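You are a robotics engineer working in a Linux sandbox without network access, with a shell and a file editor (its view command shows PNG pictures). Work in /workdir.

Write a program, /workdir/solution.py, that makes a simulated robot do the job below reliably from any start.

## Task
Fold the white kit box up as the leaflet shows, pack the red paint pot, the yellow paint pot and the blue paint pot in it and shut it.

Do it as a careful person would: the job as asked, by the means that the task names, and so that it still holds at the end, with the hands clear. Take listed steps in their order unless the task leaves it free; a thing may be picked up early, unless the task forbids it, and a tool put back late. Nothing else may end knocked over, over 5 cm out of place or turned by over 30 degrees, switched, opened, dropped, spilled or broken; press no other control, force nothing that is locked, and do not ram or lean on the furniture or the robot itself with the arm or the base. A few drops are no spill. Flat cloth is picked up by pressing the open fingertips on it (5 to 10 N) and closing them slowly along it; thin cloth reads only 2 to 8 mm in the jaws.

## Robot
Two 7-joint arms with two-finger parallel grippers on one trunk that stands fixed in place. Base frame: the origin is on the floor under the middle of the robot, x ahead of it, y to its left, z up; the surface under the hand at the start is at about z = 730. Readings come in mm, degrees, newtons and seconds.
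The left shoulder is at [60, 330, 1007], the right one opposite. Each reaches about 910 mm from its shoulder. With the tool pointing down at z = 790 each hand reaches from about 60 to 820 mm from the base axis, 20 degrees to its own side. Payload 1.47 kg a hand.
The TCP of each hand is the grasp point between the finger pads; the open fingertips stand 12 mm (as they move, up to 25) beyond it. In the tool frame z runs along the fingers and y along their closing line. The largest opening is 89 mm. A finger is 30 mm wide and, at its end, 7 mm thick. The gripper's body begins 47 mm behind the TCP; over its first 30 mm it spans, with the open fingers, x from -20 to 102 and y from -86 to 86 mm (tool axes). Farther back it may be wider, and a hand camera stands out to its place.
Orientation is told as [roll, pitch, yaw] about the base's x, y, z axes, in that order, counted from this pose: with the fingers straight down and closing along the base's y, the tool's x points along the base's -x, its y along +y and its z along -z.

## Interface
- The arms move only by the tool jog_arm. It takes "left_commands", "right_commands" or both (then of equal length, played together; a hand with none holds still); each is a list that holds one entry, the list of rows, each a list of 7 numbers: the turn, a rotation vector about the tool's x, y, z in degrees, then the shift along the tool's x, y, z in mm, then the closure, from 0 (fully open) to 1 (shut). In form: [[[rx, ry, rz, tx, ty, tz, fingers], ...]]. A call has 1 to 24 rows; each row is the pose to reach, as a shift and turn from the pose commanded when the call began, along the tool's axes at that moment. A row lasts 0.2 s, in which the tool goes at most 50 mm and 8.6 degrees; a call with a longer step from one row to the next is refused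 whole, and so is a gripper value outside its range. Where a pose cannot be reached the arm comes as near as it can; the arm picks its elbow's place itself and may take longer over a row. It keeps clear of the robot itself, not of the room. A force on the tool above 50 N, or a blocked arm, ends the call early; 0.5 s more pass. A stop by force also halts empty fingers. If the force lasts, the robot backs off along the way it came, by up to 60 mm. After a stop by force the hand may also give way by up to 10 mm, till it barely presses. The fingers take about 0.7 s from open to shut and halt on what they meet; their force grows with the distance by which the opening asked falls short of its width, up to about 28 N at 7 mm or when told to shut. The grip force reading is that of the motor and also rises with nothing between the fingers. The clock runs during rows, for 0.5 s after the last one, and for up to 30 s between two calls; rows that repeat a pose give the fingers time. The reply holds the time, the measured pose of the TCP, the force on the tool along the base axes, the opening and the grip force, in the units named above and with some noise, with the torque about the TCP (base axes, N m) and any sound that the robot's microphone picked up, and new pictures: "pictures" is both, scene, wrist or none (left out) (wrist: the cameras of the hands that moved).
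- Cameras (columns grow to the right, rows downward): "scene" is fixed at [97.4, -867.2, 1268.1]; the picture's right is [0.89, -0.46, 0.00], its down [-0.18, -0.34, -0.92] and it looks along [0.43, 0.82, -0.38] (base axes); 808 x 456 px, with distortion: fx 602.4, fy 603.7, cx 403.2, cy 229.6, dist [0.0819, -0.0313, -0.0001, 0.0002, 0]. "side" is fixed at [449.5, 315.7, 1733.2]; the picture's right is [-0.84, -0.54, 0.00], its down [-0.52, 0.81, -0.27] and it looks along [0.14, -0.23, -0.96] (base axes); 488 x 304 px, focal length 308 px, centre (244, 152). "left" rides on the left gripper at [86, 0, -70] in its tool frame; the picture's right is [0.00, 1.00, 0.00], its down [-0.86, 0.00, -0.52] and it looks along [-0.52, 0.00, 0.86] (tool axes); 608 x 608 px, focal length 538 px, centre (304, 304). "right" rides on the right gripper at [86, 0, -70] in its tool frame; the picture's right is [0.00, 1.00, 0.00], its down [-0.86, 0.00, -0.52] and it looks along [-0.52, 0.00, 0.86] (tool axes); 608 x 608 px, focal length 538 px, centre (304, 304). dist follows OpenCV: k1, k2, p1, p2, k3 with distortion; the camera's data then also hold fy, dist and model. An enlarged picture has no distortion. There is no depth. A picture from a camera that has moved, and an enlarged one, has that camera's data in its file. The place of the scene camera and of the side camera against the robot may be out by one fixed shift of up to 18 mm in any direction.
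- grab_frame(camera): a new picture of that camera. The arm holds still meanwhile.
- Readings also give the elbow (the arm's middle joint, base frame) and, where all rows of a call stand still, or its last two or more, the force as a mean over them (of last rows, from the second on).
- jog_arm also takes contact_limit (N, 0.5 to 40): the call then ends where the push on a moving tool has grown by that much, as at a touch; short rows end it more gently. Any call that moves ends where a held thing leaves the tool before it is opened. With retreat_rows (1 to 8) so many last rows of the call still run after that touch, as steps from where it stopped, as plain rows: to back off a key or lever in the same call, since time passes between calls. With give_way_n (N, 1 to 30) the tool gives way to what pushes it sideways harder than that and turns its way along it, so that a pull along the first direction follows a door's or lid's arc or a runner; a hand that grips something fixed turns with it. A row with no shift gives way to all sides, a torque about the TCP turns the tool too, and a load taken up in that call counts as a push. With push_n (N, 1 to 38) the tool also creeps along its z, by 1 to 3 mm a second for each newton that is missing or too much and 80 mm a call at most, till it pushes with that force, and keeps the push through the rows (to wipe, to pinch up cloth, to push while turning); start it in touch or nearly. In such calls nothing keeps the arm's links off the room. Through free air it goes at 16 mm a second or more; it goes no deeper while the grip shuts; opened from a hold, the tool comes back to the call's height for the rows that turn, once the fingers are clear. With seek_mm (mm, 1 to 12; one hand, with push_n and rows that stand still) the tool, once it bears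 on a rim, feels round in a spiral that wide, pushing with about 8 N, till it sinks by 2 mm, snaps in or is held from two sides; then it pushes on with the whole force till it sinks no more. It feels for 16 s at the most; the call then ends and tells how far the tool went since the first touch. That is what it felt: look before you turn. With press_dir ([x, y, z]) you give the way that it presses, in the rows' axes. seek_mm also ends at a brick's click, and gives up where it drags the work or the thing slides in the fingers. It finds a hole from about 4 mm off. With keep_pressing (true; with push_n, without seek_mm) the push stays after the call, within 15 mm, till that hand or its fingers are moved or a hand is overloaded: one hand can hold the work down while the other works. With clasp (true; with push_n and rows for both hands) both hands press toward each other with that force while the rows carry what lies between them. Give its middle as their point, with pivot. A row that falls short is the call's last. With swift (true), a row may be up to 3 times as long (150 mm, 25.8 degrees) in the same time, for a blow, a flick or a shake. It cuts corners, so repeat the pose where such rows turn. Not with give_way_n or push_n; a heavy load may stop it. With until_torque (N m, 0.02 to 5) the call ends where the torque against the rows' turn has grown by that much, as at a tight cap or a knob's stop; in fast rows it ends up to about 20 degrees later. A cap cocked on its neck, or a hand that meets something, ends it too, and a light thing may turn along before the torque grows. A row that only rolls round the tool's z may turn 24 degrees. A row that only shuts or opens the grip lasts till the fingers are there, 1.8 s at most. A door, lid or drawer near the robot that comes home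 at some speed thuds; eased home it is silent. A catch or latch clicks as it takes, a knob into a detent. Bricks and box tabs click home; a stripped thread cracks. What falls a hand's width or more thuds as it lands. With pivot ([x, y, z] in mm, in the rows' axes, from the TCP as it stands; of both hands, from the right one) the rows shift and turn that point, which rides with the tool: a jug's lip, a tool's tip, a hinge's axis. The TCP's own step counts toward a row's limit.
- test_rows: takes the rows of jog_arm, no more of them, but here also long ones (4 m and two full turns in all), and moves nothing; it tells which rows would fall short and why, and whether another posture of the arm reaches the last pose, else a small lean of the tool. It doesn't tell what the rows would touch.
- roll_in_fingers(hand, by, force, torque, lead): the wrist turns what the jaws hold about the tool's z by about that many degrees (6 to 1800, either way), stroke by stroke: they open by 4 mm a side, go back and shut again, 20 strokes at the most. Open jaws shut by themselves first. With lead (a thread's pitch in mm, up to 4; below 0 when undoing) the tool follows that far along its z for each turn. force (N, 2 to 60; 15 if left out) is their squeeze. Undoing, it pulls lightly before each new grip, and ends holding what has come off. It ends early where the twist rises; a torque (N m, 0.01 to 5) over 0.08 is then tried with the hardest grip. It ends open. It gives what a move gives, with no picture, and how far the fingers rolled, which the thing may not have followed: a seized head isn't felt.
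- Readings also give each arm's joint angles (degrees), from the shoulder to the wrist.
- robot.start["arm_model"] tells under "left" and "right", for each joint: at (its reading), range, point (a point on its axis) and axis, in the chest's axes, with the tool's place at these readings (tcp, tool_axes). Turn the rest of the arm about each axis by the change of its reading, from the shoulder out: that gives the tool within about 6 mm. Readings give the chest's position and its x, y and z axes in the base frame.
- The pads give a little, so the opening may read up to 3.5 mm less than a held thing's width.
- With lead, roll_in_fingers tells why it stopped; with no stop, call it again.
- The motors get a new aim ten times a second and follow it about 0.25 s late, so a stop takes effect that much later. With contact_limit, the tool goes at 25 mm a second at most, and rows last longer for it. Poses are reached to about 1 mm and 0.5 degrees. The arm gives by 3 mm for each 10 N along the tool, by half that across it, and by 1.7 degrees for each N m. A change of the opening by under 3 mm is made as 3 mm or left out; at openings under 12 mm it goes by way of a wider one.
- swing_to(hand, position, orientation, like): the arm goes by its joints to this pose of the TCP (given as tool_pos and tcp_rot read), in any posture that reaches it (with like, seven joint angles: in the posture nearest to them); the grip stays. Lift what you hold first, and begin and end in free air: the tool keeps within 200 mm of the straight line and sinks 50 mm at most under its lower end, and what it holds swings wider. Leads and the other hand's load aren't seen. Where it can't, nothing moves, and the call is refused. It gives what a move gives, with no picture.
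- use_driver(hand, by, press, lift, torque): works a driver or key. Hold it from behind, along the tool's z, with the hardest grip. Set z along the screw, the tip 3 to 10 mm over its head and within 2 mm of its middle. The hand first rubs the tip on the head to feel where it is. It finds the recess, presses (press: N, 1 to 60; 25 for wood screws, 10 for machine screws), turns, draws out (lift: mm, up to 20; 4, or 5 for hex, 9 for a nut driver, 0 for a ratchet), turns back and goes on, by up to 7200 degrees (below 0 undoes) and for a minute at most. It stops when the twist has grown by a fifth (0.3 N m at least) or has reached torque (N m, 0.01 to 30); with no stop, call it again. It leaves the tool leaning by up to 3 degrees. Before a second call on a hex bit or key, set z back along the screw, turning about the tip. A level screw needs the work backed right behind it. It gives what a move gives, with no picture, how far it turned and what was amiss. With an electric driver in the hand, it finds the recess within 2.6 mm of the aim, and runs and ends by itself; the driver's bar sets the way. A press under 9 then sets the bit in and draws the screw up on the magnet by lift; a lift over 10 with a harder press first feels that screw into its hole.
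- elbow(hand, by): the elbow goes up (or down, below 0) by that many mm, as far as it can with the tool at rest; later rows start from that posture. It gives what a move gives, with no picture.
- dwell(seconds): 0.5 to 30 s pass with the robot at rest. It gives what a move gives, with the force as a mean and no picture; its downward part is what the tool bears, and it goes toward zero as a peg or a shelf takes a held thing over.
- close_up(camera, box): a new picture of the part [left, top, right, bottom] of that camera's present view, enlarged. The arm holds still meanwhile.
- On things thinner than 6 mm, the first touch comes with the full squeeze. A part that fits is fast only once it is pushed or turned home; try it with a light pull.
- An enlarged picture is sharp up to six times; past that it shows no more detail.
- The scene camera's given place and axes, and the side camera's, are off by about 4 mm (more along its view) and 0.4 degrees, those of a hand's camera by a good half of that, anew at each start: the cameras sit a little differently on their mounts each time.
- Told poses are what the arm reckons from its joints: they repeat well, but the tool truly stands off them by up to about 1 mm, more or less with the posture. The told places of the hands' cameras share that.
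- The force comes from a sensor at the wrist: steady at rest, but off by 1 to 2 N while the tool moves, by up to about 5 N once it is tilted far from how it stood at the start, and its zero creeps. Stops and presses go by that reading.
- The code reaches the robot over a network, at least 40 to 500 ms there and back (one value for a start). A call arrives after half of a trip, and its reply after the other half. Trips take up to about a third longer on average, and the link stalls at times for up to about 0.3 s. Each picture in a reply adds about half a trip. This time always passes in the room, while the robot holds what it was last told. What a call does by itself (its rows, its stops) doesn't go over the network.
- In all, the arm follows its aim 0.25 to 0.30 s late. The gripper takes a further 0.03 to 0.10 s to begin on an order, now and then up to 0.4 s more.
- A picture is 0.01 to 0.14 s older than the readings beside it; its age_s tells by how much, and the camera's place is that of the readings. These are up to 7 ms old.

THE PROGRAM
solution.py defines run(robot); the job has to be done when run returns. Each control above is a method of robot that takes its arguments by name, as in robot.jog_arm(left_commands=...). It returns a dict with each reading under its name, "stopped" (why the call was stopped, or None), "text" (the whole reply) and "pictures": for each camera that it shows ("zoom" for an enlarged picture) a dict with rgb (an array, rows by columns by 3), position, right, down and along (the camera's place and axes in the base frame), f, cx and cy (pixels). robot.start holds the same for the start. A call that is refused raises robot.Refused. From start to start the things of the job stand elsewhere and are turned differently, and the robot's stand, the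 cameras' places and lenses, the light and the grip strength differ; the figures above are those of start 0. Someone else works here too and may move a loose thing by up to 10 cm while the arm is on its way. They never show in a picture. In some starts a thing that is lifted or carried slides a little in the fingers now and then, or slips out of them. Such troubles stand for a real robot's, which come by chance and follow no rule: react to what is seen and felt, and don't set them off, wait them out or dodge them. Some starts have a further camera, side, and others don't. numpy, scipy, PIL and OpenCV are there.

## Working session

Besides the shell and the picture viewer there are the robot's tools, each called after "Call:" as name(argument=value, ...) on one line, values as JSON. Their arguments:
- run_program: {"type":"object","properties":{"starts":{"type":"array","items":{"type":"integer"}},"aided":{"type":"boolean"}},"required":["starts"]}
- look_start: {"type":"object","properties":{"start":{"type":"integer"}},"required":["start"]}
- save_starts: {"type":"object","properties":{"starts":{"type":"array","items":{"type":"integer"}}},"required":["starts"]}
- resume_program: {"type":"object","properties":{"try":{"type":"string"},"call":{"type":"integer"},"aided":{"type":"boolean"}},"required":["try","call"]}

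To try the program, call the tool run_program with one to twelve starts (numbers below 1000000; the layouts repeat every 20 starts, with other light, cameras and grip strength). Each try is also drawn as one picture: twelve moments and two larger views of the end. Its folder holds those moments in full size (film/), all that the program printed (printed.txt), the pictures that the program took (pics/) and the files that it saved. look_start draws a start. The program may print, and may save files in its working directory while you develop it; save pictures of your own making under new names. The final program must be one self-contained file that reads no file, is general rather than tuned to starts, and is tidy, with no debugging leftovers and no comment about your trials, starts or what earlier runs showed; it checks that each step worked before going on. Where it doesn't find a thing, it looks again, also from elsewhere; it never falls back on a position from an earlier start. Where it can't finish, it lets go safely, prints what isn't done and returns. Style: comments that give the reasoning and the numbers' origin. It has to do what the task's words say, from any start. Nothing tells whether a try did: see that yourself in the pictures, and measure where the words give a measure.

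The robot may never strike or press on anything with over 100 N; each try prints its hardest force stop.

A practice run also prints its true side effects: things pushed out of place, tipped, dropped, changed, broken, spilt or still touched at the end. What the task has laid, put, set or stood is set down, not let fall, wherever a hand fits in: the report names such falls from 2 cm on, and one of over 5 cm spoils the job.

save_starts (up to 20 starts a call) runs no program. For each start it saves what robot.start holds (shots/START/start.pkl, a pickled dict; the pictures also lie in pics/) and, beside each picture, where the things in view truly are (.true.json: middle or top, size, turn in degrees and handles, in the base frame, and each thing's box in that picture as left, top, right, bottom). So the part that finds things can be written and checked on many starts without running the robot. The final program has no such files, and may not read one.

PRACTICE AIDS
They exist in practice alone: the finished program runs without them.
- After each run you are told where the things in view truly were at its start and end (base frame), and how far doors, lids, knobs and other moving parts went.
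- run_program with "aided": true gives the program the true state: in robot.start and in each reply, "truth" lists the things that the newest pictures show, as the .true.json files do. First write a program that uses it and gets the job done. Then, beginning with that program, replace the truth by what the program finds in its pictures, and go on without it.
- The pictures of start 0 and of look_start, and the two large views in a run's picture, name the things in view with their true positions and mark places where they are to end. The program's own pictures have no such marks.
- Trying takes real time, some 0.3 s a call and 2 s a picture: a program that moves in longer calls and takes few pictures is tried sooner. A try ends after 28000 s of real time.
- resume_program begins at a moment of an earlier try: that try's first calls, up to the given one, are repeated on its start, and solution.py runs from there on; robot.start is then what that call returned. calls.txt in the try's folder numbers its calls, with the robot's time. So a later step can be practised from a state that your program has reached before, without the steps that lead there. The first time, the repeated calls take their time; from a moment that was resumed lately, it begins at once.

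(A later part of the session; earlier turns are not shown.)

```bash
cd /workdir && cat dev/build.sh && cat dev/opts.py && wc -l dev/p*.py
```

```text
#!/bin/bash
# build.sh [final]
cd /workdir
if [ "$1" = final ]; then cat dev/p1_arms.py dev/p2_sight.py dev/p2b_fit.py dev/p3_steps.py > solution.py; else cat dev/p1_arms.py dev/p2_sight.py dev/p2b_fit.py dev/p3_steps.py dev/h.py > solution.py; fi
python3 -m pyflakes solution.py 2>/dev/null | head; python3 -c "import ast;ast.parse(open('solution.py').read())"
USE_TRUTH=False; RESUME=[("044_start22",11)]; LAST=11; TRIES=1
INJECT='''
def exp(job):
    held, crease, aside, out, length, yaw, angle, seconds, least = FLAPS["near wing"]
    place = hold(job, 1, *held, 33.0, out); hand=place.worker; floor=None
    for rep in range(12):
      for var in (3,-5.4,0):
        if var==0 and rep%2: continue
        edge = Edge(hand, place.point(*crease), out[0]*place.u, length, place.tool(yaw,var))
        try:
            if floor is None: edge.feel_floor(); floor=edge.floor
            z=edge.lower(length+9, floor-0.6)
            fz=(hand.force()-edge.free)[2]
            hand.go([edge.at(length+1.5,z)], 1.5, settle=1)
            log('POST',var,fz,edge.where(),hand.force()-edge.free)
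        except Trouble as e:
            log('SPIKE',var); hand.shift(10*edge.out+10*UP)
            place.holder.unloaded=None; place.holder.shift(4*UP); place.holder.press(25*UP)
STEPS[11]=('exp',exp)
'''
  246 dev/p1_arms.py
  213 dev/p2_sight.py
  205 dev/p2b_fit.py
  849 dev/p3_steps.py
 1513 total
```

```bash
cd /workdir && cat dev/p1_arms.py
```

```text
"""Fold the white kit box as its leaflet shows, pack the three paint pots and shut it.

Lengths are in mm, angles in degrees, forces in N.

The blank lies flat, so no flap can be gripped at first. One hand therefore pins the card to the
table while the other prises a flap up by its cut edge. A crease keeps only a little over half of
what it is bent by, so each is bent well past the angle at which it is to stay. The hand cameras
fit a jointed model of the box before and after every step: that finds a box which has been moved,
and shows whether the step has worked.
"""
import re

import cv2
import numpy as np
from scipy.spatial.transform import Rotation

TABLE = 730.0                                   # height of the table top, as the task gives it
UP = np.array([0.0, 0.0, 1.0])


class Trouble(Exception):
    """A step has not worked."""


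def turn(axis, degrees):
    axis = np.asarray(axis, float)
    return Rotation.from_rotvec(axis / np.linalg.norm(axis) * np.radians(degrees)).as_matrix()


def cos(degrees):
    return np.cos(np.radians(degrees))


def sin(degrees):
    return np.sin(np.radians(degrees))


# --------------------------------------------------------------------------------------- the arms

DOWN_POSE = np.diag([-1.0, 1.0, -1.0])          # the tool's axes at roll, pitch and yaw 0
OPENING = 88.9                                  # what the open fingers read
HALF_WIDE, HALF_THICK = 15.3, 6.0               # the two shut fingertips together, along tool x and y
TCP_TO_WRIST = 247.0                            # from the arm model, as are the next two
WRIST_OFFSET, WRIST_REACH = 76.0, 625.0         # the reach stops some 15 mm short of a straight arm
LENS = np.array([86.0, 0.0, -70.0])             # a hand camera's place and line of sight, in tool axes
SIGHT = np.array([-0.5174, 0.0, 0.8557])
SIGHT_SLANT = 31.2                              # the angle between that line and the fingers
# Fitted to how far the tool yields when it presses on the table (N mm per radian).
JOINT_SPRINGS = 1e3 * np.array([2500.0, 1200.0, 750.0, 750.0, 2500.0, 2500.0, 2500.0])


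def tip_length(width):
    """How far the fingertips stand beyond the TCP: they swing on links 55 mm long."""
    return np.sqrt(55.0 ** 2 - (width / 2 - 9.3) ** 2) - 29.7


class Hand:
    """One arm. A pose is (the middle between the fingertips, the tool's axes, the opening)."""

    def __init__(self, job, name):
        self.job, self.name = job, name
        self.side = 1 if name == "left" else -1
        self.shoulder = np.array([60.0, 330.0 * self.side, 1007.0])
        self.model = job.robot.start["arm_model"][name]
        self.width = float(np.clip(self.read("width"), 0.0, OPENING))
        self.mount = np.zeros(6)                # the camera's error on its mount: shift, turn
        self.unloaded = None                    # while it presses: where it would just hover
        self.carrying, self.pot = False, None    # whether its grip is meant to last, and on which pot
        self.sync()

    def read(self, what):
        return np.array(self.job.reply[f"{self.name}_{what}"], float)

    def force(self):
        return self.read("wrist_force")

    def measured(self):
        rotation = Rotation.from_euler("xyz", self.read("tcp_rot"), degrees=True).as_matrix()
        return self.read("tool_pos"), rotation @ DOWN_POSE

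    def sync(self):
        """Rows count from the commanded pose; after a stop that is the measured one."""
        self.tcp, self.axes = self.measured()

    def tip(self):
        tcp, axes = self.measured()
        return tcp + axes[:, 2] * tip_length(self.width)

    def aim(self):
        return self.tcp + self.axes[:, 2] * tip_length(self.width)

    def links(self):
        """A point on each joint's axis, the axes' directions and the tip, from the arm model."""
        rotation, offset, points, directions = np.eye(3), np.zeros(3), [], []
        for point, axis, at, now in zip(self.model["point"], self.model["axis"], self.model["at"],
                                        self.read("joint angles")):
            points.append(rotation @ point + offset)
            directions.append(rotation @ axis)
            step = turn(directions[-1], now - at)
            rotation, offset = step @ rotation, step @ (offset - points[-1]) + points[-1]
        tip = rotation @ (self.model["tcp"] + np.array(self.model["tool_axes"][2]) * tip_length(self.width))
        chest = np.array(self.job.robot.start["chest position"])
        return np.array(points) + chest, np.array(directions), tip + offset + chest

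    def give(self):
        """How far the tip yields to a force (mm per N, base axes): joints and tool are springs."""
        points, directions, tip = self.links()
        levers = np.cross(directions, tip - points)
        return levers.T @ (levers / JOINT_SPRINGS[:, None]) + self.axes @ np.diag([0.17, 0.17, 0.3]) @ self.axes.T

    def lean_and_yaw(self, axes):
        """Split an orientation, counting the yaw the way round that the last joint can turn."""
        across = np.cross(-UP, axes[:, 2])
        lean = across / np.sinc(np.arccos(np.clip(-axes[2, 2], -1.0, 1.0)) / np.pi)
        upright = Rotation.from_rotvec(-lean).as_matrix() @ axes
        yaw = np.degrees(np.arctan2(-upright[0, 1], upright[1, 1]))
        return lean, self.side * ((self.side * yaw + 30.0) % 360.0 - 30.0)

    def spread(self, way, step):
        """One pose for each row: at most `step` apart, and 7.4 degrees, so a call turns under 180."""
        rows, tcp, width = [], self.tcp, self.width
        lean, yaw = self.lean_and_yaw(self.axes)
        for tip, axes, to_width in way:
            to_tcp = tip - axes[:, 2] * tip_length(to_width)
            to_lean, to_yaw = self.lean_and_yaw(axes)
            angle = np.degrees(np.linalg.norm(to_lean - lean)) + abs(to_yaw - yaw)
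            count = max(1, int(np.ceil(max(np.linalg.norm(to_tcp - tcp) / step, angle / 7.4))))
            for share in np.arange(1, count + 1) / count:
                rotation = Rotation.from_rotvec(lean + share * (to_lean - lean)).as_matrix()
                rows.append((tcp + share * (to_tcp - tcp),
                             rotation @ turn(UP, yaw + share * (to_yaw - yaw)) @ DOWN_POSE,
                             width + share * (to_width - width)))
            tcp, lean, yaw, width = to_tcp, to_lean, to_yaw, to_width
        return rows

    def go(self, way, step=30.0, settle=0, touch=None):
        """Pass through these poses, `step` mm a row, and stand for `settle` rows at the last.

        With `touch` (N) the move ends at a contact and returns True. Any stop slackens both arms,
        so that is of no use while the other hand presses."""
        poses = self.spread(way, step)
        poses += poses[-1:] * settle
        while poses:
            part, poses = poses[:24], poses[24:]
            rows = [[*np.degrees(Rotation.from_matrix(self.axes.T @ axes).as_rotvec()).tolist(),
                     *(self.axes.T @ (tcp - self.tcp)).tolist(), float(np.clip(1 - width / OPENING, 0, 1))]
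                    for tcp, axes, width in part]
            limit = {"contact_limit": touch} if touch else {}
            reply = self.job.call("jog_arm", **{f"{self.name}_commands": [rows]}, pictures="none", **limit)
            self.tcp, self.axes, self.width = part[-1]
            if reply["stopped"]:
                other = self.job.hands["right" if self.side > 0 else "left"]
                pressing = other.aim(), other.axes, other.width
                self.sync()
                other.sync()
                if "left the tool" not in reply["stopped"]:
                    if touch:
                        return True
                    raise Trouble(f"the {self.name} arm stopped: {reply['stopped']}")
                if self.carrying:
                    raise Trouble(f"what the {self.name} hand held has slipped from it")
                # Card that springs away from half-open fingers counts as lost too: that is no harm.
                if other.unloaded is not None:
                    other.go([pressing], 8.0, settle=1)
                rest = part[int(re.search(r"row (\d+)", reply["stopped"])[1]) - 1:] + poses
                self.width = rest[0][2]
                poses = self.spread([(tcp + axes[:, 2] * tip_length(width), axes, width) for tcp, axes, width in rest], step)
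            elif "out of reach" in reply["text"]:
                self.sync()
                raise Trouble(f"the {self.name} hand cannot reach its place")
        return False

    def shift(self, by, step=30.0, **options):
        return self.go([(self.aim() + by, self.axes, self.width)], step, **options)

    def grip(self, width, to_carry=False):
        """Open or shut the fingers with their tips kept in place."""
        self.carrying = False
        self.go([(self.aim(), self.axes, width)], settle=4)
        self.carrying = to_carry

    def travel(self, tip, axes, width, settle=0):
        """Go to a pose in free air, first rising over the box's walls."""
        here = self.aim()
        rise = [(here + (TABLE + 95.0 - here[2]) * UP, self.axes, self.width)] if here[2] < TABLE + 85.0 else []
        self.go(rise + [(tip, axes, width)], 45.0, settle)

    def lean_to_reach(self, points, axes, wrist=(0.0, 0.0, -TCP_TO_WRIST - 24.5)):
        """Lean the tool toward its shoulder until the wrist is within reach at all these points."""
        for lean in np.arange(0.0, 41.0, 2.0):
            leant = turn(np.cross(UP, self.shoulder - points[0]), lean) @ axes
            arms = np.array(points) + leant @ wrist - self.shoulder
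            along = arms @ leant[:, 2]
            if np.hypot(np.sqrt((arms ** 2).sum(1) - along ** 2) - WRIST_OFFSET, along).max() < WRIST_REACH:
                break
        return leant

    def face(self, target, axes, distance):
        """Aim the camera at a point from that distance, with the fingers open and out of the picture."""
        tcp = -distance * SIGHT - LENS
        axes = self.lean_to_reach([target], axes, tcp - [0.0, 0.0, TCP_TO_WRIST])
        tip = target + axes @ (tcp + [0.0, 0.0, tip_length(OPENING)])
        if np.linalg.norm(tip - self.aim()) > 25.0 or not np.allclose(axes, self.axes, atol=0.1):
            self.travel(tip, axes, OPENING, settle=2)

    def press(self, wanted):
        """From 4 mm over the card, press until the tool feels this force."""
        free = self.force()
        self.unloaded = self.aim()
        self.shift(-6.5 * UP, 3.5, settle=1)
        for _ in range(7):
            felt = self.force() - free
            missing = wanted - felt
            if abs(missing[2]) < 0.12 * wanted[2] + 0.8 and np.hypot(*missing[:2]) < 2.5:
                return
            self.shift(-self.give() @ missing if felt[2] > 1.5 else -2.5 * UP, 5.0, settle=1)
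        if (self.force() - free)[2] < 0.7 * wanted[2]:
            raise Trouble("the card gives way under the holding hand")

    def unpress(self):
        """Take the load off the way it was put on, so that the fingers do not drag the card."""
        if self.unloaded is not None:
            spot, self.unloaded = self.unloaded, None
            self.go([(spot, self.axes, self.width), (spot + 8.0 * UP, self.axes, self.width)], 5.0)


class Place:
    """Axes on the table: u points away from the robot, v toward the working hand's side, z up.

    For the right hand they are mirrored, so one description of a move serves either hand."""

    def __init__(self, job, centre, yaw, side):
        self.origin, self.side = np.array([centre[0], centre[1], TABLE]), side
        self.axes = turn(UP, yaw) @ np.diag([1.0, side, 1.0])
        self.u, self.v = self.axes[:, 0], self.axes[:, 1]
        self.worker, self.holder = (job.hands[name] for name in ("left", "right")[::side])

    def point(self, u, v, z=0.0):
        return self.origin + self.axes @ np.array([u, v, z], float)

    def tool(self, yaw, lean_v=0.0, lean_u=0.0):
        """Yaw 0 has the camera toward the robot, 90 toward -v; leans tip the wrist toward +v and +u."""
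        rotation = turn([0, 1, 0], lean_u) @ turn([1, 0, 0], -lean_v) @ turn(UP, yaw)
        return self.axes @ rotation @ DOWN_POSE @ np.diag([1.0, self.side, 1.0])
```

```bash
cd /workdir && cat dev/p2_sight.py
```

```text
# ---------------------------------------------------------------------------------------- the box

# The blank as measured in pictures, from the middle of its base: u across, v toward the lid.
CARD = 2.7
SIDE_U, WALL_V, EAR_V = 96.5, 86.5, 83.2        # creases of the sides, of the two walls, of the ears
WALL_HIGH, WALL_TOP, INNER_WALL = 53.1, 7.0, 51.4
WING_U, LID_LONG = 91.9, 163.7
LID_V = WALL_V + WALL_HIGH
FLAP_V = LID_V + LID_LONG
SIGNS = {"near": -1, "far": 1}                  # along u, as the robot sees the box


def blank_panels():
    """name: (parent, a point on its crease, the way it points when flat, its flat outline)."""
    def across(half, v, to_half, to_v):
        return [(half, v), (to_half, to_v), (-to_half, to_v), (-half, v)]

    top_v, inner_v = -LID_V, -LID_V - WALL_TOP
    edge_v = inner_v - INNER_WALL
    panels = {
        "base": (None, (0, 0), (0, 1), across(SIDE_U, -WALL_V, SIDE_U, WALL_V)),
        "front wall": ("base", (0, -WALL_V), (0, -1), across(97, -WALL_V, 97, top_v)),
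        "wall top": ("front wall", (0, top_v), (0, -1), across(95, top_v, 93, inner_v)),
        "inner wall": ("wall top", (0, inner_v), (0, -1), across(93, inner_v, 90, edge_v)),
        "back wall": ("base", (0, WALL_V), (0, 1), across(96, WALL_V, 96, LID_V)),
        "lid": ("back wall", (0, LID_V), (0, 1), across(WING_U, LID_V, WING_U, FLAP_V)),
        "flap": ("lid", (0, FLAP_V), (0, 1), across(86.5, FLAP_V, 75, 349)),
    }
    ear = np.array([(99.5, EAR_V), (147.5, EAR_V), (147.5, 124), (137.3, 143.5), (99.5, 143.5)])
    wing = np.array([(WING_U, 146.5), (100.7, 148.7), (109, 153.7), (118, 163.3), (127.3, 177.7),
                     (136.5, 195.3), (136.5, 279.5), (WING_U, 297.3)])
    side = np.array([(SIDE_U, -EAR_V), (149.5, -EAR_V), (149.5, EAR_V), (SIDE_U, EAR_V)])
    tab = np.array([(35, edge_v), (70, edge_v), (68, -201), (37, -201)])
    for which, sign in SIGNS.items():
        panels[f"{which} side"] = ("base", (sign * SIDE_U, 0), (sign, 0), side * [sign, 1])
        panels[f"{which} back ear"] = (f"{which} side", (0, EAR_V), (0, 1), ear * [sign, 1])
        panels[f"{which} front ear"] = (f"{which} side", (0, -EAR_V), (0, -1), ear * [sign, -1])
        panels[f"{which} wing"] = ("lid", (sign * WING_U, 0), (sign, 0), wing * [sign, 1])
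        panels[f"{which} tab"] = ("inner wall", (0, edge_v), (0, -1), tab * [sign, 1])
    return panels


PANELS = blank_panels()


class Box:
    """Where the box stands and how far each crease is folded. The lid lies toward y * side."""

    def __init__(self, centre, yaw, side, angles=None):
        self.centre, self.yaw, self.side = np.array(centre, float), float(yaw), side
        self.angles = dict(angles or dict.fromkeys(PANELS, 0.0))

    def moved(self, centre, yaw):
        return Box(centre, yaw, self.side, self.angles)

    def bent(self, angles):
        return Box(self.centre, self.yaw, self.side, {**self.angles, **angles})

    def points(self, flat):
        """Points (u, v) of the box's frame on the table."""
        flat = np.asarray(flat, float) * [1, self.side]
        return np.c_[self.centre + flat @ turn(UP, self.yaw)[:2, :2].T, np.full(len(flat), TABLE)]

    def local(self, point):
        return (point[:2] - self.centre) @ turn(UP, self.yaw)[:2, :2] * [1, self.side]

    def slabs(self):
        """Each panel's corners in space: those of its lower face, then those of its upper."""
        frames = {None: (turn(UP, self.yaw) @ np.diag([1.0, self.side, 1.0]), np.append(self.centre, TABLE))}
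        slabs = []
        for name, (parent, crease, out, outline) in PANELS.items():
            rotation, offset = frames[parent]
            fold, pivot = turn((out[1], -out[0], 0), self.angles[name]), np.append(crease, CARD / 2)
            frames[name] = rotation, offset = rotation @ fold, offset + rotation @ (pivot - fold @ pivot)
            slabs.append(np.array([[(u, v, z) for u, v in outline] for z in (0.0, CARD)]) @ rotation.T + offset)
        return slabs

    def distance(self, other):
        """How far the box has gone, a degree counting as 3 mm: that is what it moves the flaps."""
        return np.linalg.norm(self.centre - other.centre) + 3.0 * abs(self.yaw - other.yaw)


# ------------------------------------------------------------------------------------------- sight

CELL = 3.0                                      # the plan of the table: rows run along x, columns along y
PLAN = np.stack(np.meshgrid(np.arange(150.0, 990.0, CELL), np.arange(-570.0, 750.0, CELL), TABLE,
                            indexing="ij"), axis=-1)[:, :, 0]
POT_RADIUS, POT_HIGH = 23.0, 29.0
POTS = ("red", "yellow", "blue")
# Balls (x, y, z, radius in tool axes) that cover a hand from its palm to its wrist, and its camera.
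HAND_BALLS = [(0, 28, -45, 36), (0, -28, -45, 36), (0, 0, -80, 58), (-10, 0, -115, 58), (0, 0, -160, 60),
              (0, 0, -205, 62), (0, 0, -250, 70), (92, 0, -80, 38), (70, 0, -110, 26), (48, 0, -130, 26)]
ARM_RADIUS = 85.0                               # covers the forearm and the upper arm


def cells(points):
    """Column and row on the plan."""
    return ((np.asarray(points)[..., :2] - PLAN[0, 0, :2]) / CELL)[..., ::-1]


def fill(shape, outlines):
    """A mask of the convex hulls of these sets of (column, row)."""
    mask = np.zeros(shape, np.uint8)
    for outline in outlines:
        cv2.fillConvexPoly(mask, cv2.convexHull(np.round(outline * 16).astype(np.int32)), 1, shift=4)
    return mask


def clearance(free):
    """For each cell of the plan, how far it is from the nearest that is not free."""
    return CELL * cv2.distanceTransform(free.astype(np.uint8), cv2.DIST_L2, 5)


class Picture:
    """What a hand's camera sees now, and which pixels the robot itself hides."""

    def __init__(self, hand):
        data = hand.job.robot.grab_frame(camera=hand.name)["pictures"][hand.name]
        self.hand, self.rgb = hand, np.asarray(data["rgb"], np.float32)
        self.position = np.array(data["position"], float)
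        self.axes = np.array([data["right"], data["down"], data["along"]], float)
        self.focal, self.middle = data["f"], np.array([data["cx"], data["cy"]]) - 0.5
        rays = self.rays(np.mgrid[1.5:self.rgb.shape[1]:4, 1.5:self.rgb.shape[0]:4].T, self.axes)
        rays /= np.linalg.norm(rays, axis=2, keepdims=True)
        centres, radii = (np.array(values) for values in zip(*self.robot_balls()))
        centres -= self.position
        hidden = rays @ centres.T > np.sqrt(np.maximum((centres ** 2).sum(1) - radii ** 2, 1.0))
        self.seen = np.kron(~hidden.any(axis=2), np.ones((4, 4))).astype(np.uint8)

    def robot_balls(self):
        for hand in self.hand.job.hands.values():
            tcp, axes = hand.measured()
            half, length = hand.read("width") / 2, tip_length(hand.read("width"))
            balls = [(x, sign * (half + y), length - z, radius) for sign in (1, -1) for x in (9, -9)
                     for y, z, radius in ((3, 5, 10), (5, 18, 12), (6, 32, 13), (12, 48, 18))]
            if hand is not self.hand:
                balls += HAND_BALLS + [(0, sign * (half + 28), length - 66, 26) for sign in (1, -1)]
                joints = hand.links()[0]
                for a, b in ((joints[1], joints[3]), (joints[3], joints[5])):
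                    yield from ((point, ARM_RADIUS) for point in np.linspace(a, b, 8))
            yield from ((tcp + axes @ ball[:3], ball[3]) for ball in balls)

    def lens(self, mount=None):
        """The camera's place and axes, put right for its error on the mount."""
        mount = self.hand.mount if mount is None else mount
        return self.position + mount[:3] @ self.axes, Rotation.from_rotvec(mount[3:], degrees=True).as_matrix() @ self.axes

    def project(self, points, mount=None):
        position, axes = self.lens(mount)
        local = (points - position) @ axes.T
        return self.middle + self.focal * local[..., :2] / np.maximum(local[..., 2:], 1.0)

    def rays(self, pixels, axes):
        return (np.asarray(pixels) - self.middle) / self.focal @ axes[:2] + axes[2]

    def on_level(self, pixels, height):
        """Where the rays through these pixels meet that height."""
        position, axes = self.lens()
        rays = self.rays(pixels, axes)
        return position + rays * (height - position[2]) / rays[..., 2:]

    def sample(self, image, pixels):
        """The image's values at these pixels (an array of rows); 0 outside it."""
        return cv2.remap(image, pixels.astype(np.float32), None, cv2.INTER_LINEAR)

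    def table_top(self):
        """Where the green top shows. All else is grey or white, whatever the colour cast."""
        red, green, blue = cv2.split(cv2.GaussianBlur(self.rgb, (0, 0), 2.0) + 10.0)
        greenness = np.clip(128.0 + 200.0 * np.log(green / red), 0, 255).astype(np.uint8)
        limit, _ = cv2.threshold(greenness[self.seen > 0], 0, 1, cv2.THRESH_OTSU)
        return ((greenness > limit) & (blue < 1.3 * green) & (self.seen > 0)).astype(np.uint8)

    def pots(self):
        """The pots in view, by their lids: discs of a strong colour and of the right size."""
        red, green, blue = cv2.split(cv2.GaussianBlur(self.rgb, (0, 0), 1.0) + 8.0)
        lids = {"red": (red > 1.6 * green) & (red > 1.4 * blue) & (green < 1.35 * blue),
                "yellow": (red > 1.6 * blue) & (green > 1.55 * blue) & (red < 1.5 * green) & (green > 90),
                "blue": (blue > 1.4 * green) & (blue > 1.8 * red)}
        found = {}
        for colour, mask in lids.items():
            mask = cv2.morphologyEx(mask.astype(np.uint8), cv2.MORPH_OPEN, np.ones((5, 5), np.uint8))
            for outline in cv2.findContours(mask, cv2.RETR_EXTERNAL, cv2.CHAIN_APPROX_NONE)[0]:
                # The lid's coloured rim shows too, so its outline is taken 3 mm under the top.
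                rim = self.on_level(outline[:, 0], TABLE + POT_HIGH - 3.0)[:, :2].astype(np.float32)
                centre, radius = cv2.minEnclosingCircle(rim)
                if 0.85 < radius / POT_RADIUS < 1.3 and cv2.contourArea(rim) > 0.72 * np.pi * radius ** 2:
                    found[colour] = np.append(centre, TABLE)
        return found


class TableTop:
    """The bare part of the table, its near edge, and how far back the leaflet leaves it free."""

    def __init__(self, pictures, box, pots):
        bare = np.max([picture.sample(picture.table_top(), picture.project(PLAN)) for picture in pictures], axis=0)
        bare = cv2.morphologyEx(bare, cv2.MORPH_OPEN, np.ones((3, 3), np.uint8))
        rows = np.flatnonzero(bare.sum(axis=1) * CELL > 200.0)
        if not len(rows):
            raise Trouble("the table is not to be seen")
        self.edge = PLAN[rows[0], 0, 0] - CELL
        bare |= fill(bare.shape, [cells(slab.reshape(-1, 3)) for slab in box.slabs()])
        for pot in pots.values():
            cv2.circle(bare, np.round(cells(pot)).astype(int).tolist(), int(45.0 / CELL), 1, -1)
        bare[:rows[0]] = 0
        self.bare = cv2.morphologyEx(bare, cv2.MORPH_CLOSE, np.ones((7, 7), np.uint8))    # flecks of paint
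        # The leaflet stands more than 250 mm from the edge, and hides the table behind it.
        blocked = np.cumsum((self.bare == 0) & (PLAN[..., 0] > self.edge + 250.0), axis=0) > 0
        self.before_leaflet = (clearance(~blocked) > 12.0).astype(np.float32)
        # The hands work behind the box from y = 150 to 330.
        lane = self.bare[rows[0] + int(200.0 / CELL):, (PLAN[0, :, 1] > 150.0) & (PLAN[0, :, 1] < 330.0)]
        self.back = PLAN[rows[0], 0, 0] + 200.0 + CELL * np.cumprod(lane.mean(axis=1) > 0.9).sum()
```

```bash
cd /workdir && cat dev/p2b_fit.py
```

```text
# ------------------------------------------------------------------- fitting the model to a picture

def cut_edges(name):
    """The pairs of corners of a panel between which it is cut, not creased."""
    outline = np.array(PANELS[name][3], float)
    creases = [(at, out) for panel, (parent, at, out, _) in PANELS.items() if parent and name in (panel, parent)]
    pairs = [(k, (k + 1) % len(outline)) for k in range(len(outline))]
    return [pair for pair in pairs if all(np.abs((outline[list(pair)] - at) @ out).max() > 0.1 for at, out in creases)]


CUT_EDGES = [cut_edges(name) for name in PANELS]
# How far a crease can stand folded: these panels then meet others, and the rest spring back from more.
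MOST = {**dict.fromkeys(PANELS, 124.0), "front wall": 92.0, "wall top": 92.0, "back wall": 92.0, "lid": 96.0}


def corners(box):
    return np.concatenate([slab.reshape(-1, 3) for slab in box.slabs()])


class Clues:
    """The card in one picture: it is far brighter in red than the table, and its cut edges are brown."""

    def __init__(self, picture):
        self.picture = picture
        red, green, blue = cv2.split(cv2.GaussianBlur(picture.rgb, (0, 0), 0.9) + 6.0)
        table = picture.table_top()
        bright = red / np.median(red[table > 0])                # table 1, floor 1.2, shaded card 1.5, card 2.3
        self.white = bright + np.log(red / green)               # in deep shade, only its hue tells the card
        warmth = np.log(red / blue)
        brown = np.clip(warmth - np.median(warmth[bright > np.percentile(bright, 95)]), 0.0, 0.5)
        self.rim = cv2.morphologyEx(brown, cv2.MORPH_TOPHAT, np.ones((11, 11), np.uint8))
        # From -1 (surely not card) to 1; 0 where the robot hides the view or white may be the leaflet.
        self.card = (np.clip((bright - 1.35) / 0.25, -1.0, 1.0) * (1 - table) - table) * picture.seen
        if picture.hand.job.table:
            spots = picture.on_level(np.mgrid[:red.shape[1], :red.shape[0]].T, TABLE)
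            self.card = np.minimum(self.card, picture.sample(picture.hand.job.table.before_leaflet, cells(spots)))

    def cover(self, box):
        return fill(self.card.shape, [self.picture.project(slab.reshape(-1, 3)) for slab in box.slabs()])

    def hidden(self, box, spots):
        """Which of these points lie behind a panel."""
        pixels, hidden = self.picture.project(spots)[None], np.zeros(len(spots), bool)
        for slab in box.slabs():
            face, normal = slab.mean(axis=0), (slab[1, 0] - slab[0, 0]) / CARD
            behind = (spots - face[0]) @ normal * np.sign((self.picture.position - face[0]) @ normal) < -CARD / 2
            if behind.any():
                hidden |= behind & (self.picture.sample(fill(self.card.shape, [self.picture.project(face)]), pixels)[0] > 0)
        return hidden

    def traces(self, box):
        """Points 6 px apart on the box's outline and on the cut edges that the camera can see.

        Returns each as weights of the model's corners, its normal in the picture, and whether it
        lies on a cut edge."""
        points = corners(box)
        pixels, one = self.picture.project(points), np.eye(len(points))
        lines, first = [], 0
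        for slab, cuts in zip(box.slabs(), CUT_EDGES):
            count, middle, facing = slab.shape[1], slab.mean(axis=(0, 1)), []
            for a, b in cuts:
                spot = slab[:, [a, b]].mean(axis=(0, 1))
                out, sight = np.cross(slab[0, b] - slab[0, a], slab[1, a] - slab[0, a]), self.picture.position - spot
                if np.sign(out @ (spot - middle)) * out @ sight > 0.5 * np.linalg.norm(out) * np.linalg.norm(sight):
                    facing.append({a, b})
                    lines.append((*((one[first + k] + one[first + count + k]) / 2 for k in (a, b)), True))
            hull = cv2.convexHull(pixels[first:first + 2 * count].astype(np.float32), returnPoints=False)[:, 0]
            lines += [(one[first + a], one[first + b], False) for a, b in zip(hull, np.roll(hull, -1))
                      if {a % count, b % count} not in facing]
            first += 2 * count
        weights, normals, on_cut = [], [], []
        for start, end, cut in lines:
            run = (end - start) @ pixels
            length = np.linalg.norm(run)
            for share in np.arange(4.0, min(length, 900.0) - 3.0, 6.0) / length:
                weights.append(start + share * (end - start))
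                normals.append([run[1] / length, -run[0] / length])
                on_cut.append(cut)
        weights, normals, on_cut = np.array(weights), np.array(normals), np.array(on_cut)
        across = self.picture.project(weights @ points)[:, None] + normals[:, None] * np.array([[-5.0], [3.0], [7.0]])
        covered = np.where(on_cut, self.hidden(box, weights @ points),
                           self.picture.sample(self.cover(box), across)[:, 1:].any(axis=1))
        keep = self.picture.sample(self.picture.seen, across).all(axis=1) & ~covered
        return weights[keep], normals[keep], on_cut[keep]

    def match(self, box, reach):
        """The traces, and the pixel within `reach` along the normal where each really is (or NaN)."""
        weights, normals, on_cut = self.traces(box)
        if len(weights) < 10:
            return weights, normals, np.full(normals.shape, np.nan)
        pixels = self.picture.project(weights @ corners(box))
        steps = np.arange(-reach, reach + 0.1, 0.25)

        def profile(image, shift):
            return np.mean([self.picture.sample(image, (pixels + along * normals[:, ::-1] * [1, -1])[:, None]
                                                + normals[:, None] * (steps + shift)[:, None])
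                            for along in (-2.0, 0.0, 2.0)], axis=0)

        # Strength 1 is a fifth of a clean edge's drop in brightness, or a third of a cut edge's brown.
        strength = np.where(on_cut[:, None], (profile(self.rim, -1.0) + profile(self.rim, 1.0)) / 0.2,
                            (profile(self.white, -1.5) - profile(self.white, 1.5)) / 0.2)
        best = (strength * (1.0 - 0.3 * (steps / (reach + 4.0)) ** 2)).argmax(axis=1)
        found = (strength.max(axis=1) > 1.0) & (best > 0) & (best < len(steps) - 1)
        return weights, normals, pixels + normals * np.where(found, steps[best], np.nan)[:, None]

    def agreement(self, box):
        """The share of the traces that show where they should, in the worse of the two directions."""
        weights, normals, found = self.match(box, 4.0)
        near = np.linalg.norm(found - self.picture.project(weights @ corners(box)), axis=1) < 2.2
        return ((normals[near] ** 2).sum(axis=0) / ((normals ** 2).sum(axis=0) + 4.0)).min()

    def score(self, box):
        """How much card the model covers, plus the brown on its cut edges (6 by 8 px a point)."""
        weights, _, on_cut = self.traces(box)
        rim = self.picture.sample(cv2.dilate(self.rim, np.ones((5, 5), np.uint8)),
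                                  self.picture.project(weights @ corners(box))[None])[0] if len(weights) else on_cut
        return (self.card * self.cover(box)).sum() + 48.0 * np.clip(rim[on_cut] / 0.2 - 0.3, None, 1.0).sum()


def refine(views, box, bent=(), hands=()):
    """Least squares on the box's place, the angles in `bent` and these hands' camera mounts."""
    start = np.r_[box.centre, box.yaw, [box.angles[name] for name in bent], np.ravel([hand.mount for hand in hands])]
    # A mount is true to about 2.5 mm and 0.25 degrees; the other bounds only steady what is not seen.
    prior = np.r_[start[:3 + len(bent)], np.zeros(6 * len(hands))]
    spread = np.r_[20.0, 20.0, 10.0, [12.0] * len(bent), np.tile([2.5] * 3 + [0.25] * 3, len(hands))] / 3.0

    def model(values):
        for hand, mount in zip(hands, values[3 + len(bent):].reshape(-1, 6)):
            hand.mount = mount
        return box.moved(values[:2], values[2]).bent(dict(zip(bent, values[3:])))

    def misses(values, matches):
        points = corners(model(values))
        return np.concatenate([((view.picture.project(weights @ points) - found) * normals).sum(axis=1)
                               for view, (weights, normals, found) in zip(views, matches)])

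    values = start
    for reach in (16.0, 12.0, 8.0, 5.0, 4.0):
        matches = [view.match(model(values), reach) for view in views]
        for _ in range(3):
            miss = misses(values, matches)
            slopes = np.array([(misses(values + step, matches) - miss) / 0.05 for step in 0.05 * np.eye(len(values))]).T
            slopes, miss = slopes[np.isfinite(miss)], miss[np.isfinite(miss)]
            weighted = slopes.T / (1.0 + (4.0 * miss / reach) ** 2)         # Cauchy weights, against strays
            values = values - np.linalg.solve(weighted @ slopes + np.diag(spread ** -2),
                                              weighted @ miss + (values - prior) / spread ** 2)
            values[3:3 + len(bent)] = np.clip(values[3:3 + len(bent)], 0.0, [MOST[name] for name in bent])
    return model(values)


def search(views, box, yaws):
    """Slide the box's outline over the plan at each of these yaws; returns (score, box) of the best.

    Card inside the outline counts for it and card just outside against it, so the leaflet's wide
    white face scores nothing."""
    card = np.clip(sum(view.picture.sample(view.card, view.picture.project(PLAN)) for view in views), -1.0, 1.0)
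    results = []
    for yaw in yaws:
        turned = box.moved(box.centre, yaw)
        shadows = [views[0].picture.on_level(views[0].picture.project(slab.reshape(-1, 3)), TABLE) for slab in turned.slabs()]
        outline = fill((281, 281), [cells(shadow) - cells(turned.centre) + 140.0 for shadow in shadows]).astype(np.float32)
        scores = cv2.filter2D(card, -1, outline - cv2.GaussianBlur(outline, (0, 0), 15.0 / CELL), borderType=cv2.BORDER_CONSTANT)
        results.append((scores.max(), turned.moved(PLAN[np.unravel_index(scores.argmax(), scores.shape)][:2], yaw)))
    return max(results, key=lambda result: result[0])


def find_blank(pictures):
    """The flat blank, whichever way its lid lies."""
    views = [Clues(picture) for picture in pictures]
    _, box = max((search(views, Box((500.0, 150.0), 0.0, side), np.arange(-87.0, 90.0, 3.0)) for side in (1, -1)),
                 key=lambda result: result[0])
    box = refine(views, box)
    if max(view.agreement(box) for view in views) < 0.5:
        raise Trouble("the blank is not to be seen")
    return box


def fit_mounts(pictures, box):
    views = [Clues(picture) for picture in pictures]
    box = refine(views, box, hands=list({picture.hand: None for picture in pictures}))
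    if sorted(view.agreement(box) for view in views)[1] < 0.6:
        raise Trouble("the pictures of the blank do not agree")
    return box


def fit_box(picture, before, unsure):
    """The box near where it was, or else anywhere in the picture; None if the model fits nowhere.

    `unsure` has the creases to be measured, each with the angle that is expected of it."""
    view, box = Clues(picture), before.bent(unsure)
    for moved in (False, True):
        if moved:
            box = search([view], box, box.yaw + np.arange(-36.0, 37.0, 3.0))[1]
        fit = refine([view], box)
        fit = max(fit, fit.bent(before.angles), key=view.score)
        for name in unsure:
            best = max((fit.bent({name: angle}) for angle in np.arange(0.0, MOST[name], 3.0)), key=view.score)
            if view.score(best) > view.score(fit) + 100.0:      # a hidden panel is left as it is
                fit = best
        fit = refine([view], fit, list(unsure))
        if view.agreement(fit) > 0.6:
            return fit
    return None
```

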